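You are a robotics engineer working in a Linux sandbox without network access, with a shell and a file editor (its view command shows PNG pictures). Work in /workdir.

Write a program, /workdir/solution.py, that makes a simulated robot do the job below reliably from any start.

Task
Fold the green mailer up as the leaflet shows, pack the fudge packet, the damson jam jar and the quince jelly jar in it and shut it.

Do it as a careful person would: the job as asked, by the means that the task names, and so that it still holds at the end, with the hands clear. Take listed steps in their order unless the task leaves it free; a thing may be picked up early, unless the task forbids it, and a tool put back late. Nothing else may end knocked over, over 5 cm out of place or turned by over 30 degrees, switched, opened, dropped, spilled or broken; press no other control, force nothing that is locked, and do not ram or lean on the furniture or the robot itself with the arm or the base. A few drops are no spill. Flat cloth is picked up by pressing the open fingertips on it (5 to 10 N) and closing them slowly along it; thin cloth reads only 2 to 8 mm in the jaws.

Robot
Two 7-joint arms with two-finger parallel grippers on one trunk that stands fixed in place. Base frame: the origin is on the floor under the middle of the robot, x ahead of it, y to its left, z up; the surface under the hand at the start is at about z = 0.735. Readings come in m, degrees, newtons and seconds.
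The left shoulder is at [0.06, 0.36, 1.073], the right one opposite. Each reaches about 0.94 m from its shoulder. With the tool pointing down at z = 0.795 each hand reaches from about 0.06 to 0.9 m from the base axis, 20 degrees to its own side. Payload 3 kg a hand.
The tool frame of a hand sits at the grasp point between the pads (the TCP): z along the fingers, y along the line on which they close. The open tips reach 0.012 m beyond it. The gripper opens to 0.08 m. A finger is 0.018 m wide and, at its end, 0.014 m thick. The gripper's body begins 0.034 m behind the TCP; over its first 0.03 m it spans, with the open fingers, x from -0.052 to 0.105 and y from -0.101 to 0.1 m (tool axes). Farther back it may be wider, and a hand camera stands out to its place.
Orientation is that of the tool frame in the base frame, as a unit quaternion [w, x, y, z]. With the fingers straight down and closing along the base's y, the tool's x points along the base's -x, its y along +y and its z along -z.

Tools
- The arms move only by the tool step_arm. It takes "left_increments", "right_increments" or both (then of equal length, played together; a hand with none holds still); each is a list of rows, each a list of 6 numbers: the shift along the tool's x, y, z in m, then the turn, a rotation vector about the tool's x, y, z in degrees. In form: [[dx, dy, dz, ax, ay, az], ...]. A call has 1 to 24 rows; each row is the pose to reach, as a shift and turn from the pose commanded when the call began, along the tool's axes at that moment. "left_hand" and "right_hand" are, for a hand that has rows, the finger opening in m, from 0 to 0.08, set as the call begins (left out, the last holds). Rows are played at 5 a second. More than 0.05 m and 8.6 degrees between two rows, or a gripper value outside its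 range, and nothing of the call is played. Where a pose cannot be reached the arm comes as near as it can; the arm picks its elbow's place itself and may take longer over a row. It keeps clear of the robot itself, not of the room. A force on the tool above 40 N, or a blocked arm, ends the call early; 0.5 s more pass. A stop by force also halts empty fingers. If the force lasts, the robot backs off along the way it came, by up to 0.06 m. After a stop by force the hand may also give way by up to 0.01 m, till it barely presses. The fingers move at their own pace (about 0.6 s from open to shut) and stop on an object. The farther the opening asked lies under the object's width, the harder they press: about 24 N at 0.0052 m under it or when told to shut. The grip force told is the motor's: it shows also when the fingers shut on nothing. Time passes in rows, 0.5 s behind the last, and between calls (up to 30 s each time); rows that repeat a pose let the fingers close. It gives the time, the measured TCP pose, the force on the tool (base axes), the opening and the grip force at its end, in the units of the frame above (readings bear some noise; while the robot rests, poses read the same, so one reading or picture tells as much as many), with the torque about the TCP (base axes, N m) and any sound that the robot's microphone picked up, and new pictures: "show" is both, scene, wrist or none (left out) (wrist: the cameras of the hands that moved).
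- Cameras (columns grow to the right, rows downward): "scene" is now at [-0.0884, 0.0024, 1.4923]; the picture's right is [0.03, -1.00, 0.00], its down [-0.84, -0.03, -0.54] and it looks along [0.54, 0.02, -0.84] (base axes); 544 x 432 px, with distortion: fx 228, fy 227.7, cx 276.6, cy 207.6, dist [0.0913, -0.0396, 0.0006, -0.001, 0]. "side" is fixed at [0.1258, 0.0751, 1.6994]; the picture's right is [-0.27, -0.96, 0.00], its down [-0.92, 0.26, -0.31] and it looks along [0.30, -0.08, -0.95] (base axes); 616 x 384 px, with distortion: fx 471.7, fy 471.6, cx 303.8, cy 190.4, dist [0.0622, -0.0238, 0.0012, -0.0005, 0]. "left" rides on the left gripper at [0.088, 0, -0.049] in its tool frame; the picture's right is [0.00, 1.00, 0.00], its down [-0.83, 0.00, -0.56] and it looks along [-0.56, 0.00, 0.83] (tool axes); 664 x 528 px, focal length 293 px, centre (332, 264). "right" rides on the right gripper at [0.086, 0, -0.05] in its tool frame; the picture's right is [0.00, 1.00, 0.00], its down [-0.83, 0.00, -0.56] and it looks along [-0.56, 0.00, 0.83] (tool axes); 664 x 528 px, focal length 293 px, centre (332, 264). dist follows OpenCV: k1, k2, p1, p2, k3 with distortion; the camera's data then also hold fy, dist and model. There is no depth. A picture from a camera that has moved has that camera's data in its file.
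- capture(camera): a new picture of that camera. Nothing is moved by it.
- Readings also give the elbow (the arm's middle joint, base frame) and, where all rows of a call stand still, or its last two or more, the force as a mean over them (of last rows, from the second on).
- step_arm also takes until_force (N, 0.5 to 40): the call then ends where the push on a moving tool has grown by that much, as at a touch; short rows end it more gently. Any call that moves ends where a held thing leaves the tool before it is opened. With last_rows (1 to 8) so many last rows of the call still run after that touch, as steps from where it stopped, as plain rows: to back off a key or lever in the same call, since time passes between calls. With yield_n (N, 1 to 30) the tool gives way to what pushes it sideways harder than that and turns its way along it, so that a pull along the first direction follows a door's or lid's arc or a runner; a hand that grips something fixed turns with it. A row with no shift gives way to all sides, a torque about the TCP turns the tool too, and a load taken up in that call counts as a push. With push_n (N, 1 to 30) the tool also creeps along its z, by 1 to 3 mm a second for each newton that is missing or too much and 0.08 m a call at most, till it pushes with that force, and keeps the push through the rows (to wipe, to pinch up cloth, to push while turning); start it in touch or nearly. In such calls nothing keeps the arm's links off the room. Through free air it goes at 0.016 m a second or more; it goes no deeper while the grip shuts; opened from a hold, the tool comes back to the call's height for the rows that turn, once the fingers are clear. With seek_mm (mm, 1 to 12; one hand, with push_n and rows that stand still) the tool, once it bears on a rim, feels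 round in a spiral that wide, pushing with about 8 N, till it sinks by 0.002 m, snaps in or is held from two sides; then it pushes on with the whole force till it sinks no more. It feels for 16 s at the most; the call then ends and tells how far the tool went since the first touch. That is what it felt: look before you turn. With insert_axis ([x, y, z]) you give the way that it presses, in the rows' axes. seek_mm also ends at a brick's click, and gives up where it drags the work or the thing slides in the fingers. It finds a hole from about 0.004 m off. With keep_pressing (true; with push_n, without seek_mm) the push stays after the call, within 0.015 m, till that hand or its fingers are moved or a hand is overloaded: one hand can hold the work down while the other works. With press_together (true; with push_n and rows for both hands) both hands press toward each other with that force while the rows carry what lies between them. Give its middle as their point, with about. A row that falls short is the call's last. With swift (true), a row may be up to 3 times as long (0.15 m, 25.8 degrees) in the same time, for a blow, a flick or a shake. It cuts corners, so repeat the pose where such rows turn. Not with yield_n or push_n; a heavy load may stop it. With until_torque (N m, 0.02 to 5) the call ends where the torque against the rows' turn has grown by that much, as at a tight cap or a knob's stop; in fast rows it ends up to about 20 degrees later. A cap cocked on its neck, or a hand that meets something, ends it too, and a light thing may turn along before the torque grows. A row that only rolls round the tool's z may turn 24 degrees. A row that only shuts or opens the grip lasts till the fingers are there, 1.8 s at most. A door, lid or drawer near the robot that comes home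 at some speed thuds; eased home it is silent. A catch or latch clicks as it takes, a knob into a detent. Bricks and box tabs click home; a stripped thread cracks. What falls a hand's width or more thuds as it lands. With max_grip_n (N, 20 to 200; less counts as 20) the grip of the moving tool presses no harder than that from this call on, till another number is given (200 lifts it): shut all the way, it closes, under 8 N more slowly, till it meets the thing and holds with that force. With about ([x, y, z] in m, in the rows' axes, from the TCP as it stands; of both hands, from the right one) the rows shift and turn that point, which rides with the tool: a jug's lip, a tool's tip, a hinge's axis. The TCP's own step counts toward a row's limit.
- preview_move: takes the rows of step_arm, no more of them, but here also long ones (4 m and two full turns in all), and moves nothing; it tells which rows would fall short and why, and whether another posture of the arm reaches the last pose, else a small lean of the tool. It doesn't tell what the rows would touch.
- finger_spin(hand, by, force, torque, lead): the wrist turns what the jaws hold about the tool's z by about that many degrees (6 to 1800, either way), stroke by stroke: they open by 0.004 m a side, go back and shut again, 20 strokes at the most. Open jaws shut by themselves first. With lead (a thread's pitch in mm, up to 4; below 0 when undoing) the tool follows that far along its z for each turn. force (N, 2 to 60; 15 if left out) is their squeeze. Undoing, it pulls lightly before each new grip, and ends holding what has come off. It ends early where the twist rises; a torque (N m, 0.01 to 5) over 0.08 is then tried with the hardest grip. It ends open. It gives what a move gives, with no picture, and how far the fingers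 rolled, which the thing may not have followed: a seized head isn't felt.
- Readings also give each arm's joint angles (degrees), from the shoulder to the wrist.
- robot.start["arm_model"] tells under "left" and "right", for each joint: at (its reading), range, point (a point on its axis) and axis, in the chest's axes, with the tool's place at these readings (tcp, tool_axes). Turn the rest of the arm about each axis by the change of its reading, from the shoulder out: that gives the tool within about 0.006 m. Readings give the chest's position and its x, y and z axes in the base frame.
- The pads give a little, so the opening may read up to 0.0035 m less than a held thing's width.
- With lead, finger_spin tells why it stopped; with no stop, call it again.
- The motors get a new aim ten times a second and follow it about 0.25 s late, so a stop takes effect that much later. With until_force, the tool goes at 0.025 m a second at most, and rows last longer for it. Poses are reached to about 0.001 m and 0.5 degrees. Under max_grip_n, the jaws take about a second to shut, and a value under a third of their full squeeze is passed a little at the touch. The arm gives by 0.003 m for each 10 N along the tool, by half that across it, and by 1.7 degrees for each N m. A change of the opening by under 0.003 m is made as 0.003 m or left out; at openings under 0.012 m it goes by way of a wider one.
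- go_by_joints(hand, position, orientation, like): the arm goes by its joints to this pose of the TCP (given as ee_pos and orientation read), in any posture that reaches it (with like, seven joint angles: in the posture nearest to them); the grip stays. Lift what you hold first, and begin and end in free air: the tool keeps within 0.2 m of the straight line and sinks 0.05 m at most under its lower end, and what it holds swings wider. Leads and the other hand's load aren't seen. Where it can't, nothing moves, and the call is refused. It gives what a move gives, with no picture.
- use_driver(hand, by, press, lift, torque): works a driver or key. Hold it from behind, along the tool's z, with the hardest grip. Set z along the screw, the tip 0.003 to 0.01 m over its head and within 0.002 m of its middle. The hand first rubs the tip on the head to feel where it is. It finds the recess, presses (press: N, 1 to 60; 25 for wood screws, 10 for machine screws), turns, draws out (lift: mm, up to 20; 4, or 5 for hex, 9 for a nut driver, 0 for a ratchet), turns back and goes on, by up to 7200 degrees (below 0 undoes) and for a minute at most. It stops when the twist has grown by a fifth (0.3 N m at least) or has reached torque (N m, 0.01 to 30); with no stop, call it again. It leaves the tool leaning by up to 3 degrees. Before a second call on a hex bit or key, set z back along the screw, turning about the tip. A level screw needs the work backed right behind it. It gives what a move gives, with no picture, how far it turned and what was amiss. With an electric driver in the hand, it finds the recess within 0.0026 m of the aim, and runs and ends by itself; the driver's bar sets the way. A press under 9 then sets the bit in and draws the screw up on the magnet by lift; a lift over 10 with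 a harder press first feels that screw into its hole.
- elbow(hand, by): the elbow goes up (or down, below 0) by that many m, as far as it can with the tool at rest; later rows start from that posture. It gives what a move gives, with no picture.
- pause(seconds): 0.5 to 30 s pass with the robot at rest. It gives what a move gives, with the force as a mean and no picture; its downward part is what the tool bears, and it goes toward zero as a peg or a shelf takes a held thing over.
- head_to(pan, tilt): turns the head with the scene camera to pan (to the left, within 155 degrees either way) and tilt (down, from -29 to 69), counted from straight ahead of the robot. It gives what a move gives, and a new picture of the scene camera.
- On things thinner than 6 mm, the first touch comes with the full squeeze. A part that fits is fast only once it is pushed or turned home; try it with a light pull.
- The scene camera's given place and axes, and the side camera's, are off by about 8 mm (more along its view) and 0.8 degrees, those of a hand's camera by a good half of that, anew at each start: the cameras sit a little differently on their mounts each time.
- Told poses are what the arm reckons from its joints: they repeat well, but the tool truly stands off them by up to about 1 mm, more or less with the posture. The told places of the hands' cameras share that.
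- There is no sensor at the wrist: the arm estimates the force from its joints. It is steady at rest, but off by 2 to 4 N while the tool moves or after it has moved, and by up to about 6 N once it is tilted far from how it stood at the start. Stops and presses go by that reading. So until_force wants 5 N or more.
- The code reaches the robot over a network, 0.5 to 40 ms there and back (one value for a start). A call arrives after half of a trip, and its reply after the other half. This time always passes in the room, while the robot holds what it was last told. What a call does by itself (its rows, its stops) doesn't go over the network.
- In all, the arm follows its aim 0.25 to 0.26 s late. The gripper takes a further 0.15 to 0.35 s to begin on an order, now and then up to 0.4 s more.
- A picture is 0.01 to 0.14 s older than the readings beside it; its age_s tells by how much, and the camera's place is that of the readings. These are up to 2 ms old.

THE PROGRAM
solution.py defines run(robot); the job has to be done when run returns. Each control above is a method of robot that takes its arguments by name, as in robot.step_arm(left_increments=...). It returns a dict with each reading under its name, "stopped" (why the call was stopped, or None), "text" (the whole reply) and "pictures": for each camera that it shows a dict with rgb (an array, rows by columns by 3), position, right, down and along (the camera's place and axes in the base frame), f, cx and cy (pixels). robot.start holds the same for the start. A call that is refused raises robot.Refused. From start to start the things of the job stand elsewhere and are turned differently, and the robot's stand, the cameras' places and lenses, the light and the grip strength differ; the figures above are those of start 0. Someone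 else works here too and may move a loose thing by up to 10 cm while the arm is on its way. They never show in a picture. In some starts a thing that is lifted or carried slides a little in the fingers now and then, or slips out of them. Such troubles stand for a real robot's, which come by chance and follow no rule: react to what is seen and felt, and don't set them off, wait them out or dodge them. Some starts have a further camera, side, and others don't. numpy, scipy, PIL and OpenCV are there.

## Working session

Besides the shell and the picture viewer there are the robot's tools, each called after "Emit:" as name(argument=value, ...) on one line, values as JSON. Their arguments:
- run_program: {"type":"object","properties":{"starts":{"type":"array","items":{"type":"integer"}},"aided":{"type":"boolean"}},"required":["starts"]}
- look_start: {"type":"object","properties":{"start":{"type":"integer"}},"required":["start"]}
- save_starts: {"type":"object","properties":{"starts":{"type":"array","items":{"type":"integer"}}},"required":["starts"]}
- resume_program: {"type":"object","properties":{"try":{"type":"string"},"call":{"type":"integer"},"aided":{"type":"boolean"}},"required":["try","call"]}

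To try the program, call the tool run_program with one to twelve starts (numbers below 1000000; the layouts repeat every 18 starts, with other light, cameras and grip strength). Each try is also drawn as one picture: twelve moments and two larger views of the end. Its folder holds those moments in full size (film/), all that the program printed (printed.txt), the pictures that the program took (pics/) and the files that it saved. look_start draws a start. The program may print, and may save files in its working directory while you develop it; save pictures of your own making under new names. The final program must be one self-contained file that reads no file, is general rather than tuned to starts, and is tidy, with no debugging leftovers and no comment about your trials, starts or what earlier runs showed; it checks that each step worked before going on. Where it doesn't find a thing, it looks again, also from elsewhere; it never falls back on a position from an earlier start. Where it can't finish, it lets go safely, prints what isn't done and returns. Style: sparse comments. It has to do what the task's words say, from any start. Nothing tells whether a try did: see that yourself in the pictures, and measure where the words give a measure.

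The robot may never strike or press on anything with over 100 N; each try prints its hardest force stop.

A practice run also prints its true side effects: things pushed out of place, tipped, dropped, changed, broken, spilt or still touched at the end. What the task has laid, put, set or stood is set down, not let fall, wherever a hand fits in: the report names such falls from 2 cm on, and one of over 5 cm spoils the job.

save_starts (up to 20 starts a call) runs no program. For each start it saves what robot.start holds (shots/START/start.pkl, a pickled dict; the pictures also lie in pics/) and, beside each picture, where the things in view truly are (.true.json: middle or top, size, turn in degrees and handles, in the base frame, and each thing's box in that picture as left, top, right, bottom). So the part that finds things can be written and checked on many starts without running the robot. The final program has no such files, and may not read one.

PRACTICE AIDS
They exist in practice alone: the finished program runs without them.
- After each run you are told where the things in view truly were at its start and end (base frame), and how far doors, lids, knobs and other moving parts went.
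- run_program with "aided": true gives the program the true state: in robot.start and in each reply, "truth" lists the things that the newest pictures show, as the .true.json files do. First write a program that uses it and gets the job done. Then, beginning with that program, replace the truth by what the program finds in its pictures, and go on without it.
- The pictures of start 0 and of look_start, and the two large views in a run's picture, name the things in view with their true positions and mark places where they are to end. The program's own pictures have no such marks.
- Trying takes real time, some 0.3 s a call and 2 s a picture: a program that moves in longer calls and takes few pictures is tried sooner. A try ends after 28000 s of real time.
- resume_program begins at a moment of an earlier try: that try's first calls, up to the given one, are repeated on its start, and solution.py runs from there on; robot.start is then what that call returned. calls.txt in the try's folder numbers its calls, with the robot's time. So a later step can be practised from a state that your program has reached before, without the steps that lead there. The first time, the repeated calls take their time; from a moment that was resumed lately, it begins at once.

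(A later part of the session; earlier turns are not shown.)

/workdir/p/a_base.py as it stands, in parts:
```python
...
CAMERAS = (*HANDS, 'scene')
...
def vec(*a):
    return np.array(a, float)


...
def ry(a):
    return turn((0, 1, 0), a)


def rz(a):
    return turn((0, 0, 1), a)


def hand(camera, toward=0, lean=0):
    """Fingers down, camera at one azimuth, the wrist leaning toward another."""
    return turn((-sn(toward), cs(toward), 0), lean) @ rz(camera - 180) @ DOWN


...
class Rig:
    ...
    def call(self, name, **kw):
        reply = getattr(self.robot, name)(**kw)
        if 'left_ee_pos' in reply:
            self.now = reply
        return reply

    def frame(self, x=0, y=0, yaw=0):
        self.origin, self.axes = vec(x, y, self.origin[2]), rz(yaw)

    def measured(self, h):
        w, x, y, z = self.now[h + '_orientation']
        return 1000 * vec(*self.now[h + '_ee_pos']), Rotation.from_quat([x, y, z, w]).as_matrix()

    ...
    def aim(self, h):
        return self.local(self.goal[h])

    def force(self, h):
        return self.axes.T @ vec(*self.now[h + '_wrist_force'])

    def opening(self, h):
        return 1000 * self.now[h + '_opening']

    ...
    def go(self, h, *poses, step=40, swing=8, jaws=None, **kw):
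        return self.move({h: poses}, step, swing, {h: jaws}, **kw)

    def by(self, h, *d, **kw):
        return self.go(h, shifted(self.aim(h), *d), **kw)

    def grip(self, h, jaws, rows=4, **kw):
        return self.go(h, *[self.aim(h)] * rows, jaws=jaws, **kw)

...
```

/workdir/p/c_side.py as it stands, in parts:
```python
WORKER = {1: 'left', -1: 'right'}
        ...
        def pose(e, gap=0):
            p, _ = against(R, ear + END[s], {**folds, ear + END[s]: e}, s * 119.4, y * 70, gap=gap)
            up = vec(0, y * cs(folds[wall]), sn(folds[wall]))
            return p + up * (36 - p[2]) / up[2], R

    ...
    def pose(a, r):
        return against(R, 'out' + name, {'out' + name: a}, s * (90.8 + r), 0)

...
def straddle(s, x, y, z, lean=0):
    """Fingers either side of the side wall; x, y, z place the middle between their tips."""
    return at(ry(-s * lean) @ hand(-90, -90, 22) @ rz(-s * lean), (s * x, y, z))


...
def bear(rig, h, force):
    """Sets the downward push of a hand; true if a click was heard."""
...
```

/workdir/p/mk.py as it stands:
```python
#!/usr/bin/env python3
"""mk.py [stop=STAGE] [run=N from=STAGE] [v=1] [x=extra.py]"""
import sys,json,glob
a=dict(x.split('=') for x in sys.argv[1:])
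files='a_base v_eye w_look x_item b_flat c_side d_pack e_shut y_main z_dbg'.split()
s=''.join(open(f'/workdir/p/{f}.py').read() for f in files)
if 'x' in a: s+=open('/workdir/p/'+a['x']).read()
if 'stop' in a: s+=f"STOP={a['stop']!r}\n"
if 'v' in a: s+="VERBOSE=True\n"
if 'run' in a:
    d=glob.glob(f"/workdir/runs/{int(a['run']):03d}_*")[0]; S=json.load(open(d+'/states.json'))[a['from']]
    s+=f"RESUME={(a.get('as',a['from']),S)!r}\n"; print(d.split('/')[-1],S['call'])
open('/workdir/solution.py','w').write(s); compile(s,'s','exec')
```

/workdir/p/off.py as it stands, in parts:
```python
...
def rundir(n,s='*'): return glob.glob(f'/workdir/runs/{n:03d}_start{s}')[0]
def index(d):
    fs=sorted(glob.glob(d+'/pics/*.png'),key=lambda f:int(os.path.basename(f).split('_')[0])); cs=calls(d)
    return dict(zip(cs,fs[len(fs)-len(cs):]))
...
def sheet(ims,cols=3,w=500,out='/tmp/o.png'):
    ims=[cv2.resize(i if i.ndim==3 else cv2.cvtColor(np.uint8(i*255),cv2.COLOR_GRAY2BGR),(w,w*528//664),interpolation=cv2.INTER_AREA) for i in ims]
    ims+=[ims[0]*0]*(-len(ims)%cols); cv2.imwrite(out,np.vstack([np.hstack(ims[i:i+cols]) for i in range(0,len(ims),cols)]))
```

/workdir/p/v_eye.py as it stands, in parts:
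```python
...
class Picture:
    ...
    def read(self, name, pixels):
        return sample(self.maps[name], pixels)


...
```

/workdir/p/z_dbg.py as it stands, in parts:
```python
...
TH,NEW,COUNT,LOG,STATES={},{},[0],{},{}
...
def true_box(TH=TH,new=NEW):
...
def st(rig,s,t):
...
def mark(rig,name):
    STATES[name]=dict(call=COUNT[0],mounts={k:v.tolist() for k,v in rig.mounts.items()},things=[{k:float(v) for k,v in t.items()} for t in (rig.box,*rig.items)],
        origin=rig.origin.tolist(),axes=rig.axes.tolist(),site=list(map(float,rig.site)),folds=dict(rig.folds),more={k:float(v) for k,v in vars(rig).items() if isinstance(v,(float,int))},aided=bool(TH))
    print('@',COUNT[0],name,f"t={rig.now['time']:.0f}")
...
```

Emit:
resume_program(try="131_start0", call=323, aided=true)

```text
start 0: the program ran to its end; ended at 625 s after 58 calls; force stops 1, the hardest at 49 N; side effects: treat box front is still touched; treat box right inner is still touched; treat box left side is still touched; treat box left inner is still touched; treat box right front ear is still touched; treat box left roll is still touched; picture: runs/134_start0/film.png
truly, at the start (base frame, m): green mailer middle [0.356, -0.044, 0.736], turned -61.0 degrees; fudge packet middle [0.535, -0.258, 0.744], turned -79.0 degrees; green mailer inside top [0.359, -0.042, 0.738], turned -61.0 degrees; damson jam jar middle [0.29, 0.311, 0.755], turned 96.0 degrees; quince jelly jar middle [0.527, 0.223, 0.755], turned 25.0 degrees; leaflet middle [0.75, -0.106, 0.868], turned -99.0 degrees; green mailer left lid wing middle [0.445, 0.123, 0.736], turned to 0.0 degrees (shut 90.0, open 0.0); green mailer right lid wing middle [0.545, -0.055, 0.736], turned to 0.0 degrees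 (shut 90.0, open 0.0); green mailer right back ear middle [0.478, -0.1, 0.736], turned to 0.0 degrees (shut 90.0, open 0.0); green mailer tuck flap middle [0.561, 0.071, 0.736], turned to -0.0 degrees (shut 90.0, open 0.0); green mailer left back ear middle [0.372, 0.09, 0.736], turned to 0.0 degrees (shut 90.0, open 0.0); green mailer right inner wall middle [0.449, -0.211, 0.736], turned to -0.0 degrees (shut 90.0, open 0.0); green mailer right wall top middle [0.433, -0.181, 0.736], turned to -0.0 degrees (shut 90.0, open 0.0); green mailer lid middle [0.495, 0.034, 0.736], turned to -0.0 degrees (shut 90.0, open 0.0); green mailer right outer wall middle [0.416, -0.151, 0.736], turned to -0.0 degrees (shut 90.0, open 0.0); green mailer back wall middle [0.426, -0.004, 0.736], turned to -0.0 degrees (shut 90.0, open 0.0)
truly, at the end (base frame, m): green mailer middle [0.467, 0.003, 0.737], turned 90.0 degrees; fudge packet middle [0.451, -0.4, 0.744], turned 0.0 degrees; green mailer inside top [0.463, 0.002, 0.738], turned 90.0 degrees; damson jam jar middle [0.459, 0.482, 0.755], turned 96.0 degrees; quince jelly jar middle [0.58, 0.481, 0.755], turned 25.0 degrees; green mailer left inner wall middle [0.468, -0.082, 0.772], turned to 115.9 degrees (shut 90.0, open 0.0); green mailer left outer wall middle [0.468, -0.088, 0.768], turned to 90.1 degrees (shut 90.0, open 0.0); green mailer left front ear middle [0.498, -0.085, 0.768], turned to 89.6 degrees (shut 90.0, open 0.0); green mailer left wall top middle [0.468, -0.085, 0.801], turned to 63.5 degrees (shut 90.0, open 0.0); green mailer right front ear middle [0.497, 0.094, 0.768], turned to 78.6 degrees (shut 90.0, open 0.0); green mailer left back ear middle [0.433, -0.085, 0.77], turned to 89.6 degrees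 (shut 90.0, open 0.0); green mailer right outer wall middle [0.466, 0.118, 0.756], turned to 38.3 degrees (shut 90.0, open 0.0); green mailer front wall middle [0.519, 0.003, 0.768], turned to 85.4 degrees (shut 90.0, open 0.0); green mailer right wall top middle [0.466, 0.145, 0.778], turned to 3.0 degrees (shut 90.0, open 0.0); green mailer right back ear middle [0.431, 0.095, 0.77], turned to 74.3 degrees (shut 90.0, open 0.0); green mailer left lid wing middle [0.395, -0.1, 0.844], turned to 0.3 degrees (shut 90.0, open 0.0)
truly, parts that move: green mailer left lid wing turns from 90 (shut) to 0 (open) degrees: 0 at the start, 0 to 0.5 on the way, 0.3 at the end; green mailer right lid wing turns from 90 (shut) to 0 (open) degrees: 0 at the start, 0 to 4.8 on the way, 1.4 at the end; green mailer right back ear turns from 90 (shut) to 0 (open) degrees: 0 at the start, 0 to 77.6 on the way, 74.3 at the end; green mailer tuck flap turns from 90 (shut) to 0 (open) degrees: -0 at the start, -0 to 0.1 on the way, 0.1 at the end; green mailer left back ear turns from 90 (shut) to 0 (open) degrees: 0 at the start, 0 to 90.4 on the way, 89.6 at the end; green mailer right inner wall turns from 90 (shut) to 0 (open) degrees: -0 at the start, -0 to 5.2 on the way, 3.2 at the end; green mailer right wall top turns from 90 (shut) to 0 (open) degrees: -0 at the start, -0 to 6.5 on the way, 3 at the end; green mailer lid turns from 90 (shut) to 0 (open) degrees: -0 at the start, -0.2 to 5.5 on the way, 1.3 at the end
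@ 323 xp t=593
327 shut f84 b75? lnan o90.3 t61.8 tab=84.51,3.8 g=24.0 op9.0 [-90.  -6.  47.] [-9. -3. -0.] [ 0.05 -0.12  0.17] box-3,4,-0.3 T0
332 loose f85 b76? lnan o90.4 t59.2 tab=82.20,4.1 g=4.0 op10.2 [-90.  -5.  46.] [-6. -1.  0.] [-0.05  0.13  0.29] box-3,3,0.3 T0
@ 332 loose t=609
  MSG 333 stopped in row 3 (right hand): the held thing left the tool; the commanded pose is now the measured one
  l p=[ 70 -50 51] F=[-1 2 6] o=3 q=[ -2 33 31 132 31 14 -96]
  r p=[-90 -5 46] F=[1 0 1] o=10 q=[  4  34  26 122  -6  47 -147]
337 push f85 b77? lnan o90.4 t59.8 tab=83.50,4.0 g=2.9 op9.6 [-90.  -4.  46.] [-1.  1.  0.] [0.04 0.14 0.19] box-3,3,0.2 T0
341 push f85 b76? lnan o90.4 t60.3 tab=84.03,3.9 g=2.9 op9.3 [-91.  -5.  45.] [2. 1. 1.] [-0.09  0.22  0.28] box-4,3,0.1 T0
345 push f85 b76? lnan o90.4 t60.4 tab=84.14,3.9 g=1.8 op9.3 [-91.  -5.  43.] [2. 2. 3.] [-0.1   0.15  0.31] box-4,3,0.3 T0
349 push f85 b76? lnan o90.3 t59.9 tab=83.95,4.0 g=1.9 op9.3 [-92.  -5.  43.] [3. 1. 6.] [-0.2   0.03  0.31] box-5,4,0.0 T0
353 push f85 b77? lnan o90.3 t59.9 tab=83.84,4.0 g=2.3 op9.3 [-92.  -5.  43.] [4. 3. 8.] [-0.22  0.03  0.35] box-5,3,0.3 T0
357 push f85 b77? lnan o90.3 t60.3 tab=84.04,3.9 g=2.1 op9.3 [-92.  -5.  43.] [ 6.  3. 13.] [-0.36  0.09  0.36] box-5,3,0.3 T0
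361 push f85 b78? lnan o90.3 t60.9 tab=84.22,3.9 g=2.5 op9.3 [-92.  -5.  43.] [ 8.  2. 16.] [-0.44  0.14  0.42] box-5,3,0.5 T0
365 push f85 b78? lnan o90.3 t61.6 tab=84.18,3.8 g=1.8 op9.3 [-92.  -6.  42.] [ 6.  6. 23.] [-0.72  0.11  0.44] box-5,3,0.5 T0
369 push f85 b78? lnan o90.2 t62.5 tab=84.25,3.7 g=2.3 op9.3 [-93.  -6.  42.] [ 9.  4. 24.] [-0.71  0.17  0.39] box-5,3,0.5 T0
373 push f85 b78? lnan o90.2 t62.9 tab=84.12,3.7 g=2.6 op9.3 [-93.  -6.  42.] [ 8.  4. 28.] [-0.88  0.08  0.43] box-6,3,0.5 T0
377 push f85 b78? lnan o90.1 t63.2 tab=84.11,3.7 g=2.4 op9.3 [-93.  -6.  42.] [ 7.  6. 35.] [-0.97  0.12  0.44] box-5,3,0.5 T0
381 push f85 b78? lnan o90.1 t63.5 tab=84.09,3.6 g=3.1 op9.3 [-93.  -6.  42.] [11.  3. 33.] [-0.87  0.19  0.46] box-5,3,0.5 T0
DONE
@ 381 end t=625
```

```bash
cd /workdir/p; cat > t4.py <<'EOF'
exec(open('/workdir/p/off.py').read())
n=int(sys.argv[1]); d=rundir(n); I=index(d)
ims=[]
for c in map(int,sys.argv[2:]):
    im=cv2.imread(I[c]); 
    if 'scene' in I[c]: im=cv2.resize(im[110:290,165:391],(664,528),interpolation=cv2.INTER_CUBIC)
    cv2.putText(im,str(c),(5,25),0,.8,(0,0,255),2); ims.append(im)
sheet(ims,min(3,len(ims)),560 if len(ims)>2 else 664)
EOF
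python3 t4.py 131 287 288 289 296 297 298
```

```text
(no output)
```

View /tmp/o.png

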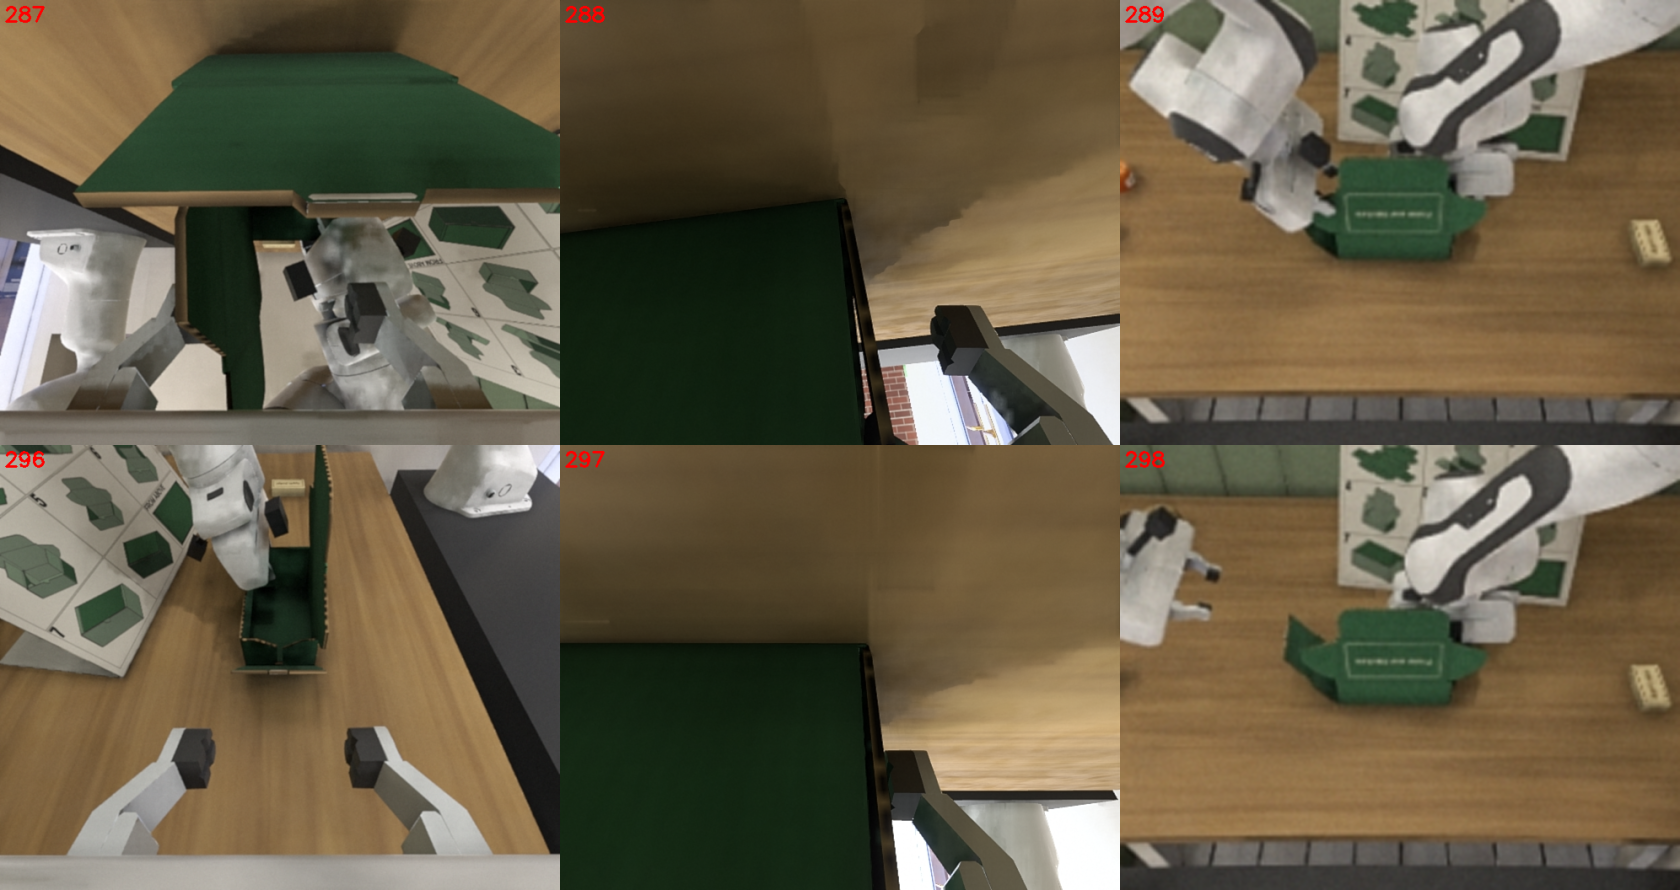

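```bash
cd /workdir/p; cat > x3.py <<'EOF'
def push(rig,h,want,s,n=10,show=3):
    for i in range(n):
        miss=vec(*want)-rig.force(h)
        if np.abs(miss).max()<1.5: break
        moved=rig.by(h,*-np.clip(miss/(6,8,3.3),-2,2),step=1,strict=False); c='click' in rig.heard
        if c or i%show==show-1: st(rig,s,'push')
        if c: return True
        if not moved and 'limit' in rig.heard: break
def xp(rig):
    s=-1; h=WORKER[s]
    rig.by(h, 0, 3, -2, step=2)
    rig.grip(h, 26, 5); st(rig,s,'26')
    (p, R), Q, palm = rig.aim(h), ry(3.3 * s), vec(11 * s, -49, 64)
    p = palm + Q @ (p - palm) + vec(1.5 * s, 0, 0)
    rig.go(h, (p, Q @ R), (p + vec(s, 0, 1), straddle(s, 0, 0, 0)[1]), step=1, swing=1); st(rig,s,'level'); mark(rig,'level')
    bear(rig,h,5)
    for _ in range(7):
        if rig.now[h+'_grip_force']>20:
            if rig.opening(h)<11: break
            rig.by(h,0,0,.8,strict=False)
        rig.grip(h,0,8,strict=False); st(rig,s,'shut')
    rig.call('pause',seconds=10); mark(rig,'shut')
    rig.grip(h,rig.opening(h)+1,8); rig.goal[h]=rig.measured(h); st(rig,s,'loose'); mark(rig,'loose')
    push(rig,h,(-7*s,0,8),s,3) or push(rig,h,(-9*s,0,33),s,9)
STAGES=(xp,)
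EOF
./mk.py run=132 from=lid as=xp v=1 x=x3.py
```

```text
132_start0 284
```

Emit:
resume_program(try="132_start0", call=284, aided=true)

```text
start 0: the program ran to its end; ended at 602 s after 59 calls; force stops 0; side effects: treat box right dust is still touched; treat box left side is still touched; treat box left inner is still touched; treat box left roll is still touched; picture: runs/135_start0/film.png
truly, at the start (base frame, m): green mailer middle [0.356, -0.044, 0.736], turned -61.0 degrees; fudge packet middle [0.535, -0.258, 0.744], turned -79.0 degrees; green mailer inside top [0.359, -0.042, 0.738], turned -61.0 degrees; damson jam jar middle [0.29, 0.311, 0.755], turned 96.0 degrees; quince jelly jar middle [0.527, 0.223, 0.755], turned 25.0 degrees; leaflet middle [0.75, -0.106, 0.868], turned -99.0 degrees; green mailer left lid wing middle [0.445, 0.123, 0.736], turned to 0.0 degrees (shut 90.0, open 0.0); green mailer right lid wing middle [0.545, -0.055, 0.736], turned to 0.0 degrees (shut 90.0, open 0.0); green mailer right back ear middle [0.478, -0.1, 0.736], turned to 0.0 degrees (shut 90.0, open 0.0); green mailer tuck flap middle [0.561, 0.071, 0.736], turned to -0.0 degrees (shut 90.0, open 0.0); green mailer left back ear middle [0.372, 0.09, 0.736], turned to 0.0 degrees (shut 90.0, open 0.0); green mailer right inner wall middle [0.449, -0.211, 0.736], turned to -0.0 degrees (shut 90.0, open 0.0); green mailer right wall top middle [0.433, -0.181, 0.736], turned to -0.0 degrees (shut 90.0, open 0.0); green mailer lid middle [0.495, 0.034, 0.736], turned to -0.0 degrees (shut 90.0, open 0.0); green mailer right outer wall middle [0.416, -0.151, 0.736], turned to -0.0 degrees (shut 90.0, open 0.0); green mailer back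 wall middle [0.426, -0.004, 0.736], turned to -0.0 degrees (shut 90.0, open 0.0)
truly, at the end (base frame, m): green mailer middle [0.473, 0.001, 0.743], turned 87.0 degrees; fudge packet middle [0.451, -0.4, 0.744], turned 0.0 degrees; green mailer inside top [0.469, 0.001, 0.745], turned 87.0 degrees; damson jam jar middle [0.459, 0.482, 0.755], turned 96.0 degrees; quince jelly jar middle [0.58, 0.481, 0.755], turned 25.0 degrees; green mailer left front ear middle [0.505, -0.089, 0.771], turned to 89.5 degrees (shut 90.0, open 0.0); green mailer left inner wall middle [0.471, -0.085, 0.774], turned to 113.1 degrees (shut 90.0, open 0.0); green mailer left outer wall middle [0.47, -0.091, 0.77], turned to 90.1 degrees (shut 90.0, open 0.0); green mailer right lid wing middle [0.433, 0.1, 0.86], turned to 1.3 degrees (shut 90.0, open 0.0); green mailer left wall top middle [0.472, -0.089, 0.803], turned to 66.8 degrees (shut 90.0, open 0.0); green mailer left back ear middle [0.442, -0.086, 0.771], turned to 89.5 degrees (shut 90.0, open 0.0); green mailer right inner wall middle [0.484, 0.142, 0.835], turned to 1.0 degrees (shut 90.0, open 0.0); green mailer right wall top middle [0.482, 0.125, 0.805], turned to 0.1 degrees (shut 90.0, open 0.0); green mailer front wall middle [0.53, -0.003, 0.771], turned to 78.2 degrees (shut 90.0, open 0.0); green mailer right back ear middle [0.45, 0.09, 0.78], turned to 85.6 degrees (shut 90.0, open 0.0); green mailer right outer wall middle [0.479, 0.108, 0.775], turned to 57.0 degrees (shut 90.0, open 0.0)
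truly, parts that move: green mailer left lid wing turns from 90 (shut) to 0 (open) degrees: 0 at the start, 0 to 0.7 on the way, 0.7 at the end; green mailer right lid wing turns from 90 (shut) to 0 (open) degrees: 0 at the start, 0 to 4.8 on the way, 1.3 at the end; green mailer right back ear turns from 90 (shut) to 0 (open) degrees: 0 at the start, 0 to 85.6 on the way, 85.6 at the end; green mailer tuck flap turns from 90 (shut) to 0 (open) degrees: -0 at the start, -0 to 0.1 on the way, 0.1 at the end; green mailer left back ear turns from 90 (shut) to 0 (open) degrees: 0 at the start, 0 to 89.7 on the way, 89.5 at the end; green mailer right inner wall turns from 90 (shut) to 0 (open) degrees: -0 at the start, -0 to 1.1 on the way, 1 at the end; green mailer right wall top turns from 90 (shut) to 0 (open) degrees: -0 at the start, -0 to 0.1 on the way, 0.1 at the end; green mailer lid turns from 90 (shut) to 0 (open) degrees: -0 at the start, -0.2 to 5.8 on the way, 2 at the end
@ 284 xp t=554
289 26 f91 b90? l5 o89.3 t59.3 tab=70.57,6.0 g=0.8 op26.2 [-85. -21.  43.] [ 2. -4. 18.] [-0.4  -1.3  -0.06] box0,0,0.4 T1
293 level f91 b92? l5 o89.0 t75.2 tab=70.16,4.3 g=0.4 op25.9 [-86. -21.  41.] [ 1. -2. 22.] [-0.45 -0.09  0.05] box0,-0,0.1 T0
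@ 293 level t=560
299 shut f79 b90? l1 o89.6 t71.2 tab=79.08,3.1 g=23.6 op13.8 [-89. -19.  42.] [-0. -2.  8.] [-0.04  0.17  0.2 ] box-1,-5,-4.7 T1
304 shut f79 b90? l1 o89.6 t70.6 tab=79.88,3.1 g=24.4 op13.4 [-89. -19.  42.] [-0. -2.  8.] [-0.07  0.19  0.2 ] box-1,-6,-5.0 T1
309 shut f79 b90? l1 o89.9 t70.1 tab=83.01,3.0 g=24.5 op12.2 [-89. -19.  42.] [-3. -3.  6.] [-0.    0.26  0.14] box-1,-7,-5.6 T2
314 shut f80 b88? l2 o90.0 t70.2 tab=84.45,2.9 g=24.0 op10.2 [-88. -19.  42.] [-2. -1.  7.] [-0.13 -0.23 -0.06] box-0,-4,-3.8 T1
@ 315 shut t=585
319 loose f77 b88? l3 o89.9 t64.1 tab=80.61,3.7 g=8.0 op12.5 [-89. -18.  43.] [-1. -1. -2.] [ 0.06 -0.08  0.17] box-1,-3,-4.2 T1
@ 319 loose t=587
325 push f77 b90? l3 o90.2 t62.5 tab=83.14,3.7 g=3.8 op11.5 [-90. -18.  42.] [ 2. -2.  9.] [-0.17  0.06  0.19] box-2,-4,-4.4 T1
  MSG 326 stopped in row 3 (right hand): the held thing left the tool; the commanded pose is now the measured one
  l p=[ 95 12 136] F=[0 2 3] o=56 q=[ 30  8  -3 144  81  36 -136]
  r p=[-91 -19 43] F=[-1 -2 -1] o=12 q=[  4  36  26 118  -8  50 -145]
331 push f77 b87? l3 o90.2 t61.8 tab=83.51,3.8 g=1.4 op11.5 [-92. -20.  43.] [1. 1. 9.] [-0.09 -0.08  0.12] box-4,-4,-4.0 T1
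337 push f78 b84? l3 o90.2 t63.7 tab=84.41,3.6 g=1.4 op11.2 [-95. -22.  42.] [ 3.  1. 18.] [-0.47  0.08  0.24] box-6,-4,-2.9 T3
343 push f78 b78? l3 o90.1 t66.8 tab=84.48,3.3 g=1.1 op11.2 [-97. -23.  42.] [ 3.  1. 31.] [-0.78  0.07  0.16] box-9,-4,-2.9 T4
DONE
@ 343 end t=602
```

```bash
cd /workdir/p; cat > x4.py <<'EOF'
def xp(rig):
    s=1; h=WORKER[s]; COUNT[0]=412
    for c in CAMERAS: rig.call('capture',camera=c)
    rig.frame(*true_box()[0]); st(rig,s,'start')
    rig.go(h,straddle(s,87.6,0,44),step=2)
    for _ in range(7):
        if rig.now[h+'_grip_force']>20:
            if rig.opening(h)<11: break
            rig.by(h,0,0,.8,strict=False)
        rig.grip(h,0,8,strict=False); st(rig,s,'shut')
    mark(rig,'shut')
    rig.goal[h]=rig.measured(h)
    for a in (2,2,2,2,2,2):
        bear(rig,h,15)
        p,R=rig.aim(h); c=p+vec(4.5*s,0,0); Q=ry(-s*a)
        rig.go(h,(c+Q@(p-c),Q@R),swing=1,strict=False); st(rig,s,'roll')
        if 'click' in rig.heard: break
STAGES=(xp,)
EOF
./mk.py v=1 x=x4.py
```

```text
(no output)
```

Emit:
resume_program(try="112_start4", call=412, aided=true)

```text
start 4: the program ran to its end; ended at 604 s after 71 calls; force stops 1, the hardest at 42 N; side effects: treat fudge broken; treat box right side is still touched; treat box right inner is still touched; picture: runs/136_start4/film.png
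truly, at the start (base frame, m): green mailer middle [0.458, 0.042, 0.736], turned 40.0 degrees; fudge packet middle [0.344, -0.242, 0.744], turned 117.0 degrees; green mailer inside top [0.455, 0.046, 0.738], turned 40.0 degrees; damson jam jar middle [0.414, 0.286, 0.755], turned -87.0 degrees; quince jelly jar middle [0.563, 0.285, 0.755], turned -8.0 degrees; green mailer left front ear middle [0.424, -0.088, 0.736], turned to -0.0 degrees (shut 90.0, open 0.0); green mailer left outer wall middle [0.363, -0.036, 0.736], turned to -0.0 degrees (shut 90.0, open 0.0); green mailer left wall top middle [0.336, -0.058, 0.736], turned to -0.0 degrees (shut 90.0, open 0.0); green mailer left inner wall middle [0.31, -0.079, 0.736], turned to -0.0 degrees (shut 90.0, open 0.0); green mailer front wall middle [0.509, -0.019, 0.736], turned to 0.0 degrees (shut 90.0, open 0.0); green mailer right inner wall middle [0.605, 0.164, 0.736], turned to -0.0 degrees (shut 90.0, open 0.0); green mailer left back ear middle [0.324, 0.034, 0.736], turned to 0.0 degrees (shut 90.0, open 0.0); green mailer right wall top middle [0.579, 0.143, 0.736], turned to -0.0 degrees (shut 90.0, open 0.0); green mailer right lid wing middle [0.435, 0.23, 0.736], turned to 0.0 degrees (shut 90.0, open 0.0); green mailer right back ear middle [0.491, 0.173, 0.736], turned to 0.0 degrees (shut 90.0, open 0.0); green mailer back wall middle [0.406, 0.105, 0.736], turned to -0.0 degrees (shut 90.0, open 0.0)
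truly, at the end (base frame, m): green mailer middle [0.467, 0.006, 0.737], turned 90.0 degrees; fudge packet middle [0.42, -0.44, 0.744], turned -180.0 degrees; green mailer inside top [0.463, 0.006, 0.738], turned 90.0 degrees; damson jam jar middle [0.381, 0.47, 0.755], turned -87.0 degrees; quince jelly jar middle [0.5, 0.47, 0.755], turned -8.0 degrees; green mailer right inner wall middle [0.467, 0.09, 0.77], turned to 99.5 degrees (shut 90.0, open 0.0); green mailer right outer wall middle [0.467, 0.097, 0.768], turned to 90.4 degrees (shut 90.0, open 0.0); green mailer right wall top middle [0.467, 0.093, 0.8], turned to 80.9 degrees (shut 90.0, open 0.0); green mailer right front ear middle [0.495, 0.094, 0.767], turned to 89.9 degrees (shut 90.0, open 0.0); green mailer right back ear middle [0.438, 0.094, 0.767], turned to 89.9 degrees (shut 90.0, open 0.0); green mailer right lid wing middle [0.413, 0.108, 0.846], turned to -0.1 degrees (shut 90.0, open 0.0); green mailer front wall middle [0.516, 0.006, 0.768], turned to 88.7 degrees (shut 90.0, open 0.0); green mailer back wall middle [0.417, 0.006, 0.768], turned to 88.0 degrees (shut 90.0, open 0.0); green mailer lid middle [0.413, 0.006, 0.847], turned to -0.6 degrees (shut 90.0, open 0.0); green mailer left inner wall middle [0.467, -0.078, 0.77], turned to 100.9 degrees (shut 90.0, open 0.0); green mailer left wall top middle [0.467, -0.082, 0.8], turned to 78.3 degrees (shut 90.0, open 0.0)
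truly, parts that move: green mailer left front ear turns from 90 (shut) to 0 (open) degrees: -0 at the start, -0 to 156.1 on the way, 89.4 at the end; green mailer left outer wall turns from 90 (shut) to 0 (open) degrees: -0 at the start, -0.3 to 112.2 on the way, 89.7 at the end; green mailer left wall top turns from 90 (shut) to 0 (open) degrees: -0 at the start, -0.1 to 81.1 on the way, 78.3 at the end; green mailer left inner wall turns from 90 (shut) to 0 (open) degrees: -0 at the start, -0 to 113.3 on the way, 100.9 at the end; green mailer front wall turns from 90 (shut) to 0 (open) degrees: 0 at the start, -14.4 to 104.9 on the way, 88.7 at the end; green mailer right inner wall turns from 90 (shut) to 0 (open) degrees: -0 at the start, -0 to 110 on the way, 99.5 at the end; green mailer left back ear turns from 90 (shut) to 0 (open) degrees: 0 at the start, 0 to 135.8 on the way, 89.4 at the end; green mailer right wall top turns from 90 (shut) to 0 (open) degrees: -0 at the start, -0.1 to 99.3 on the way, 80.9 at the end
@ 0 xp t=564
418 start f89 b88 l-1 o89.5 t97.8 tab=57.45,5.8 g=1.7 op26.3 [79. -4. 43.] [-0.  0.  2.] [-0.24 -0.22  0.12] box-0,-0,-0.1 T0
423 shut f89 b88 l-1 o89.0 t82.0 tab=70.75,3.3 g=30.1 op15.7 [88. -5. 56.] [-0.  2.  4.] [-0.22  0.2   0.13] box3,-2,1.0 T4
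428 shut f89 b88 l-1 o89.0 t80.9 tab=71.42,3.3 g=28.2 op15.4 [88. -5. 57.] [-0.  2.  4.] [-0.26  0.18  0.1 ] box2,-2,0.9 T4
433 shut f89 b88 l-1 o89.1 t79.9 tab=72.10,3.3 g=27.0 op15.1 [88. -5. 57.] [-0.  2.  4.] [-0.28  0.13  0.09] box2,-2,1.1 T4
438 shut f89 b88 l-1 o89.1 t78.6 tab=72.89,3.3 g=25.5 op14.7 [88. -5. 58.] [-0.  2.  3.] [-0.25  0.1   0.06] box2,-2,1.0 T5
443 shut f89 b88 l-1 o89.2 t76.8 tab=74.04,3.2 g=23.6 op14.0 [87. -5. 59.] [0. 1. 3.] [-0.2   0.04  0.1 ] box1,-3,1.0 T5
448 shut f89 b88 l-1 o89.4 t73.5 tab=76.67,3.2 g=36.0 op12.5 [87. -5. 60.] [0. 1. 2.] [-0.12  0.04  0.03] box1,-1,1.0 T5
453 shut f89 b88 l-1 o89.4 t72.6 tab=77.48,3.2 g=36.3 op12.0 [87. -5. 60.] [0. 1. 1.] [-0.13 -0.08 -0.01] box0,-1,0.8 T5
@ 453 shut t=586
468 roll f89 b88 l-1 o90.4 t72.8 tab=84.57,2.6 g=35.8 op9.3 [87. -6. 44.] [ 1.  4. 19.] [-0.12  0.29 -0.05] box-0,-2,0.2 T0
473 roll f89 b88 l-1 o90.4 t74.8 tab=84.62,2.4 g=35.7 op9.6 [87. -6. 44.] [0. 1. 9.] [-0.61  0.68  0.09] box-0,-2,0.1 T0
479 roll f89 b88 l-1 o90.4 t78.1 tab=84.64,2.0 g=36.2 op10.1 [87. -6. 44.] [ 2. -0. 14.] [ 0.05  0.71 -0.13] box-0,-3,-0.0 T0
483 roll f89 b88 l-1 o90.4 t80.9 tab=84.58,1.7 g=36.7 CLICK op10.8 [87. -6. 44.] [ 2.  3. 12.] [-0.52  0.88  0.01] box-0,-3,-0.0 T0
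DONE
@ 483 end t=604
```

```bash
cd /workdir/p; cat > x4.py <<'EOF'
def xp(rig):
    s=-1; h=WORKER[s]
    for _ in range(7):
        if rig.now[h+'_grip_force']>20:
            if rig.opening(h)<11: break
            rig.by(h,0,0,.8,strict=False)
        rig.grip(h,0,8,strict=False); st(rig,s,'shut')
    mark(rig,'shut')
    rig.goal[h]=rig.measured(h)
    for a in (2,)*8:
        bear(rig,h,28)
        p,R=rig.aim(h); c=p+vec(4.5*s,0,0); Q=ry(-s*a)
        rig.go(h,(c+Q@(p-c),Q@R),swing=1,strict=False); st(rig,s,'roll')
        if 'click' in rig.heard: break
STAGES=(xp,)
EOF
./mk.py run=131 from=latch_left as=xp v=1 x=x4.py
```

```text
131_start0 323
```

Emit:
resume_program(try="131_start0", call=323, aided=true)

```text
start 0: the program ran to its end; ended at 617 s after 49 calls; force stops 4, the hardest at 49 N; side effects: treat box front is still touched; treat box right inner is still touched; treat box left side is still touched; treat box left inner is still touched; treat box left roll is still touched; picture: runs/137_start0/film.png
truly, at the start (base frame, m): green mailer middle [0.356, -0.044, 0.736], turned -61.0 degrees; fudge packet middle [0.535, -0.258, 0.744], turned -79.0 degrees; green mailer inside top [0.359, -0.042, 0.738], turned -61.0 degrees; damson jam jar middle [0.29, 0.311, 0.755], turned 96.0 degrees; quince jelly jar middle [0.527, 0.223, 0.755], turned 25.0 degrees; leaflet middle [0.75, -0.106, 0.868], turned -99.0 degrees; green mailer left lid wing middle [0.445, 0.123, 0.736], turned to 0.0 degrees (shut 90.0, open 0.0); green mailer right lid wing middle [0.545, -0.055, 0.736], turned to 0.0 degrees (shut 90.0, open 0.0); green mailer right back ear middle [0.478, -0.1, 0.736], turned to 0.0 degrees (shut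 90.0, open 0.0); green mailer tuck flap middle [0.561, 0.071, 0.736], turned to -0.0 degrees (shut 90.0, open 0.0); green mailer left back ear middle [0.372, 0.09, 0.736], turned to 0.0 degrees (shut 90.0, open 0.0); green mailer right inner wall middle [0.449, -0.211, 0.736], turned to -0.0 degrees (shut 90.0, open 0.0); green mailer right wall top middle [0.433, -0.181, 0.736], turned to -0.0 degrees (shut 90.0, open 0.0); green mailer lid middle [0.495, 0.034, 0.736], turned to -0.0 degrees (shut 90.0, open 0.0); green mailer right outer wall middle [0.416, -0.151, 0.736], turned to -0.0 degrees (shut 90.0, open 0.0); green mailer back wall middle [0.426, -0.004, 0.736], turned to -0.0 degrees (shut 90.0, open 0.0)
truly, at the end (base frame, m): green mailer middle [0.467, 0.006, 0.736], turned 90.0 degrees; fudge packet middle [0.451, -0.4, 0.744], turned 0.0 degrees; green mailer inside top [0.463, 0.006, 0.738], turned 90.0 degrees; damson jam jar middle [0.459, 0.482, 0.755], turned 96.0 degrees; quince jelly jar middle [0.58, 0.481, 0.755], turned 25.0 degrees; green mailer left inner wall middle [0.467, -0.079, 0.772], turned to 116.6 degrees (shut 90.0, open 0.0); green mailer left outer wall middle [0.467, -0.085, 0.768], turned to 90.4 degrees (shut 90.0, open 0.0); green mailer left front ear middle [0.497, -0.082, 0.768], turned to 90.0 degrees (shut 90.0, open 0.0); green mailer left wall top middle [0.467, -0.081, 0.801], turned to 63.1 degrees (shut 90.0, open 0.0); green mailer right front ear middle [0.498, 0.097, 0.768], turned to 78.5 degrees (shut 90.0, open 0.0); green mailer left back ear middle [0.432, -0.082, 0.77], turned to 90.0 degrees (shut 90.0, open 0.0); green mailer right outer wall middle [0.467, 0.121, 0.757], turned to 40.7 degrees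 (shut 90.0, open 0.0); green mailer front wall middle [0.519, 0.006, 0.768], turned to 84.5 degrees (shut 90.0, open 0.0); green mailer right wall top middle [0.467, 0.147, 0.78], turned to 0.2 degrees (shut 90.0, open 0.0); green mailer right back ear middle [0.431, 0.099, 0.77], turned to 74.3 degrees (shut 90.0, open 0.0); green mailer left lid wing middle [0.394, -0.097, 0.844], turned to 0.3 degrees (shut 90.0, open 0.0)
truly, parts that move: green mailer left lid wing turns from 90 (shut) to 0 (open) degrees: 0 at the start, 0 to 0.8 on the way, 0.3 at the end; green mailer right lid wing turns from 90 (shut) to 0 (open) degrees: 0 at the start, 0 to 4.8 on the way, 1.4 at the end; green mailer right back ear turns from 90 (shut) to 0 (open) degrees: 0 at the start, 0 to 130.4 on the way, 74.3 at the end; green mailer tuck flap turns from 90 (shut) to 0 (open) degrees: -0 at the start, -0 to 0.2 on the way, 0.1 at the end; green mailer left back ear turns from 90 (shut) to 0 (open) degrees: 0 at the start, 0 to 133.3 on the way, 90 at the end; green mailer right inner wall turns from 90 (shut) to 0 (open) degrees: -0 at the start, -0 to 7.2 on the way, 3.2 at the end; green mailer right wall top turns from 90 (shut) to 0 (open) degrees: -0 at the start, -0.4 to 8.1 on the way, 0.2 at the end; green mailer lid turns from 90 (shut) to 0 (open) degrees: -0 at the start, -0.2 to 5.5 on the way, 1.3 at the end
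@ 323 xp t=593
327 shut f84 b75? lnan o90.3 t61.8 tab=84.51,3.8 g=24.0 op9.0 [-90.  -6.  47.] [-9. -3.  0.] [ 0.04 -0.13  0.17] box-3,4,-0.3 T0
@ 327 shut t=596
336 roll f84 b77? lnan o90.4 t61.5 tab=84.52,3.8 g=24.1 op9.0 [-90.  -6.  45.] [-12.   7.  28.] [ 0.21 -0.24  0.37] box-2,4,-0.2 T0
340 roll f84 b77? lnan o90.4 t61.7 tab=84.51,3.8 g=24.3 op9.6 [-90.  -7.  44.] [-14.   5.  29.] [ 0.07 -0.34  0.27] box-2,4,-0.2 T0
344 roll f84 b77? lnan o90.4 t61.9 tab=84.39,3.8 g=24.2 op10.2 [-89.  -6.  44.] [-12.   4.  26.] [ 0.17 -0.26  0.32] box-2,4,-0.2 T0
349 roll f84 b77? lnan o90.4 t62.3 tab=84.48,3.7 g=24.5 op10.9 [-89.  -7.  43.] [-14.   5.  26.] [-0.07 -0.36  0.22] box-2,4,-0.2 T0
354 roll f84 b77? lnan o90.4 t61.9 tab=84.50,3.8 g=23.4 op11.8 [-89.  -7.  43.] [-14.   7.  30.] [ 0.   -0.4   0.34] box-2,4,-0.2 T0
364 roll f84 b76? lnan o90.4 t62.7 tab=84.46,3.7 g=24.0 op12.2 [-89.  -8.  42.] [-14.   6.  29.] [-0.52 -0.7   0.16] box-2,4,-0.0 T0
368 roll f84 b76? lnan o90.4 t62.9 tab=84.44,3.7 g=24.0 op13.1 [-89.  -8.  42.] [-13.   5.  29.] [-0.3  -0.56  0.23] box-2,4,-0.0 T0
372 roll f84 b76? lnan o90.4 t63.1 tab=84.43,3.6 g=24.0 op14.1 [-89.  -8.  42.] [-17.   4.  28.] [-0.33 -0.78  0.07] box-2,4,-0.0 T0
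DONE
@ 372 end t=617
```

```bash
cd /workdir/p; cat > x4.py <<'EOF'
def clamp(rig,s):
    h=WORKER[s]
    for _ in range(7):
        if rig.now[h+'_grip_force']>17:
            if rig.opening(h)<11.5: break
            rig.by(h,0,0,.8,strict=False)
        rig.grip(h,0,8,strict=False); st(rig,s,'shut')
def xp(rig):
    s=-1; h=WORKER[s]
    rig.by(h, 0, 3, 0, step=2)
    clamp(rig,s); mark(rig,'shut')
    p,R=rig.pose(h)
    for t in (.33,.66,1):
        rig.go(h,(p+vec(0,0,-5*t),ry(-s*5*(1-t))@hand(-90,-90,22*(1-t))@rz(-s*5*(1-t))),swing=2,strict=False); st(rig,s,'pitch')
    mark(rig,'pitched')
    for a in (2,)*8:
        bear(rig,h,18)
        p,R=rig.aim(h); c=p+vec(4.5*s,0,0); Q=ry(-s*a)
        rig.go(h,(c+Q@(p-c),Q@R),swing=1,strict=False); c='click' in rig.heard; st(rig,s,'roll')
        if c: break
STAGES=(xp,)
EOF
./mk.py run=132 from=lid as=xp v=1 x=x4.py
```

```text
132_start0 284
```

Emit:
resume_program(try="132_start0", call=284, aided=true)

```text
start 0: the program ran to its end; ended at 573 s after 52 calls; force stops 3, the hardest at 40 N; side effects: treat box left side is still touched; treat box left inner is still touched; treat box flap is still touched; picture: runs/138_start0/film.png
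truly, at the start (base frame, m): green mailer middle [0.356, -0.044, 0.736], turned -61.0 degrees; fudge packet middle [0.535, -0.258, 0.744], turned -79.0 degrees; green mailer inside top [0.359, -0.042, 0.738], turned -61.0 degrees; damson jam jar middle [0.29, 0.311, 0.755], turned 96.0 degrees; quince jelly jar middle [0.527, 0.223, 0.755], turned 25.0 degrees; leaflet middle [0.75, -0.106, 0.868], turned -99.0 degrees; green mailer left lid wing middle [0.445, 0.123, 0.736], turned to 0.0 degrees (shut 90.0, open 0.0); green mailer right lid wing middle [0.545, -0.055, 0.736], turned to 0.0 degrees (shut 90.0, open 0.0); green mailer right back ear middle [0.478, -0.1, 0.736], turned to 0.0 degrees (shut 90.0, open 0.0); green mailer tuck flap middle [0.561, 0.071, 0.736], turned to -0.0 degrees (shut 90.0, open 0.0); green mailer left back ear middle [0.372, 0.09, 0.736], turned to 0.0 degrees (shut 90.0, open 0.0); green mailer right inner wall middle [0.449, -0.211, 0.736], turned to -0.0 degrees (shut 90.0, open 0.0); green mailer right wall top middle [0.433, -0.181, 0.736], turned to -0.0 degrees (shut 90.0, open 0.0); green mailer lid middle [0.495, 0.034, 0.736], turned to -0.0 degrees (shut 90.0, open 0.0); green mailer right outer wall middle [0.416, -0.151, 0.736], turned to -0.0 degrees (shut 90.0, open 0.0); green mailer back wall middle [0.426, -0.004, 0.736], turned to -0.0 degrees (shut 90.0, open 0.0)
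truly, at the end (base frame, m): green mailer middle [0.472, 0.009, 0.736], turned 89.0 degrees; fudge packet middle [0.451, -0.4, 0.744], turned 0.0 degrees; green mailer inside top [0.468, 0.009, 0.738], turned 89.0 degrees; damson jam jar middle [0.459, 0.482, 0.755], turned 96.0 degrees; quince jelly jar middle [0.58, 0.481, 0.755], turned 25.0 degrees; green mailer left front ear middle [0.498, -0.079, 0.767], turned to 89.9 degrees (shut 90.0, open 0.0); green mailer left inner wall middle [0.47, -0.075, 0.77], turned to 103.0 degrees (shut 90.0, open 0.0); green mailer left outer wall middle [0.47, -0.082, 0.768], turned to 90.4 degrees (shut 90.0, open 0.0); green mailer left wall top middle [0.47, -0.078, 0.8], turned to 77.3 degrees (shut 90.0, open 0.0); green mailer right lid wing middle [0.432, 0.112, 0.846], turned to 2.0 degrees (shut 90.0, open 0.0); green mailer left back ear middle [0.443, -0.078, 0.766], turned to 89.9 degrees (shut 90.0, open 0.0); green mailer right inner wall middle [0.475, 0.154, 0.821], turned to 1.0 degrees (shut 90.0, open 0.0); green mailer right wall top middle [0.475, 0.136, 0.792], turned to 0.1 degrees (shut 90.0, open 0.0); green mailer front wall middle [0.521, 0.008, 0.768], turned to 89.9 degrees (shut 90.0, open 0.0); green mailer left lid wing middle [0.427, -0.093, 0.846], turned to 0.3 degrees (shut 90.0, open 0.0); green mailer lid middle [0.429, 0.01, 0.847], turned to 4.1 degrees (shut 90.0, open 0.0)
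truly, parts that move: green mailer left lid wing turns from 90 (shut) to 0 (open) degrees: 0 at the start, 0 to 0.8 on the way, 0.3 at the end; green mailer right lid wing turns from 90 (shut) to 0 (open) degrees: 0 at the start, 0 to 3.5 on the way, 2 at the end; green mailer right back ear turns from 90 (shut) to 0 (open) degrees: 0 at the start, 0 to 130.4 on the way, 74.2 at the end; green mailer tuck flap turns from 90 (shut) to 0 (open) degrees: -0 at the start, -0 to 0.2 on the way, 0.1 at the end; green mailer left back ear turns from 90 (shut) to 0 (open) degrees: 0 at the start, 0 to 133.3 on the way, 89.9 at the end; green mailer right inner wall turns from 90 (shut) to 0 (open) degrees: -0 at the start, -0 to 7.2 on the way, 1 at the end; green mailer right wall top turns from 90 (shut) to 0 (open) degrees: -0 at the start, -0.4 to 8.1 on the way, 0.1 at the end; green mailer lid turns from 90 (shut) to 0 (open) degrees: -0 at the start, -0.2 to 5.8 on the way, 4.1 at the end
@ 284 xp t=554
289 shut f91 b90? l4 o90.4 t62.1 tab=84.49,3.7 g=23.7 op10.9 [-87. -21.  43.] [-1. -4. 16.] [-0.33 -1.37 -0.09] box0,-0,0.0 T1
@ 289 shut t=558
293 pitch f91 b91? l4 o90.4 t62.4 tab=84.58,3.7 g=23.6 op10.2 [-87. -19.  42.] [ 1. -3. 15.] [ 0.26 -0.47  0.35] box1,-1,-1.1 T0
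297 pitch f91 b91? l4 o90.4 t62.6 tab=84.46,3.7 g=24.2 op9.6 [-87. -18.  41.] [ 0.  0. 18.] [ 0.1  -0.52  0.29] box1,-1,-1.1 T0
301 pitch f91 b91? l4 o90.4 t63.5 tab=84.41,3.6 g=24.0 op9.3 [-87. -19.  40.] [-0. -1. 17.] [ 0.46 -0.3  -0.23] box1,-1,-1.1 T0
@ 301 pitched t=562
305 roll f91 b91? l4 o90.4 t64.9 tab=84.45,3.5 g=23.7 op9.6 [-87. -19.  40.] [-0.  1. 19.] [ 0.48 -0.34 -0.25] box1,-1,-1.1 T0
309 roll f91 b91? l4 o90.4 t66.0 tab=84.51,3.3 g=24.3 op10.2 [-87. -19.  40.] [-3.  1. 19.] [ 0.17 -0.57 -0.21] box1,-1,-1.1 T0
313 roll f91 b91? l4 o90.4 t66.6 tab=84.48,3.3 g=23.8 op10.6 [-87. -19.  39.] [-3.  1. 21.] [ 0.06 -0.56 -0.25] box1,-1,-1.1 T0
318 roll f91 b91? l4 o90.3 t67.2 tab=84.57,3.2 g=24.1 op11.5 [-87. -19.  39.] [ 0.  1. 17.] [ 0.04 -0.69 -0.34] box1,-1,-1.1 T0
322 roll f90 b91? l4 o90.3 t67.6 tab=84.55,3.2 g=23.8 op12.2 [-86. -19.  39.] [-1.  1. 17.] [ 0.01 -0.69 -0.23] box1,-1,-1.3 T0
326 roll f90 b91? l4 o90.4 t68.7 tab=84.61,3.0 g=23.6 op12.8 [-86. -19.  38.] [-0. -2. 15.] [-0.07 -0.54 -0.3 ] box1,-1,-1.1 T0
332 roll f90 b91? l4 o90.4 t73.1 tab=84.45,2.5 g=24.2 op13.4 [-86. -19.  38.] [-0.  2. 19.] [ 0.18 -0.52 -0.09] box1,-1,-1.2 T0
336 roll f90 b91? l4 o90.4 t77.3 tab=84.55,2.1 g=23.9 op14.4 [-86. -19.  38.] [ 0.  2. 20.] [ 0.26 -0.65 -0.07] box1,-1,-1.2 T0
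DONE
@ 336 end t=573
```

```bash
cd /workdir/p; cat > x4.py <<'EOF'
def xp(rig):
    s=-1; h=WORKER[s]
    for t in (.25,.5,.75,1):
        bear(rig,h,28)
        lean=5-7*t
        rig.go(h,(rig.aim(h)[0],ry(-s*lean)@hand(-90,-90,22-14*t)@rz(-s*lean*(1-t))),swing=2,strict=False); st(rig,s,'pitch')
    mark(rig,'pitched')
    for a in (2,)*8:
        if bear(rig,h,28): break
        p,R=rig.aim(h); c=p+vec(4.5*s,0,0); Q=ry(-s*a)
        rig.go(h,(c+Q@(p-c),Q@R),swing=1,strict=False); c='click' in rig.heard; st(rig,s,'roll')
        if c: break
    mark(rig,'rolled')
    rig.grip(h,24,6); rig.goal[h]=rig.measured(h); st(rig,s,'open')
    rig.go(h,(rig.aim(h)[0]+(0,0,1),hand(-90,-90,8)),swing=3); st(rig,s,'level')
    bear(rig,h,32); st(rig,s,'seat')
STAGES=(xp,)
EOF
./mk.py run=138 from=shut as=xp v=1 x=x4.py
```

```text
138_start0 289
```

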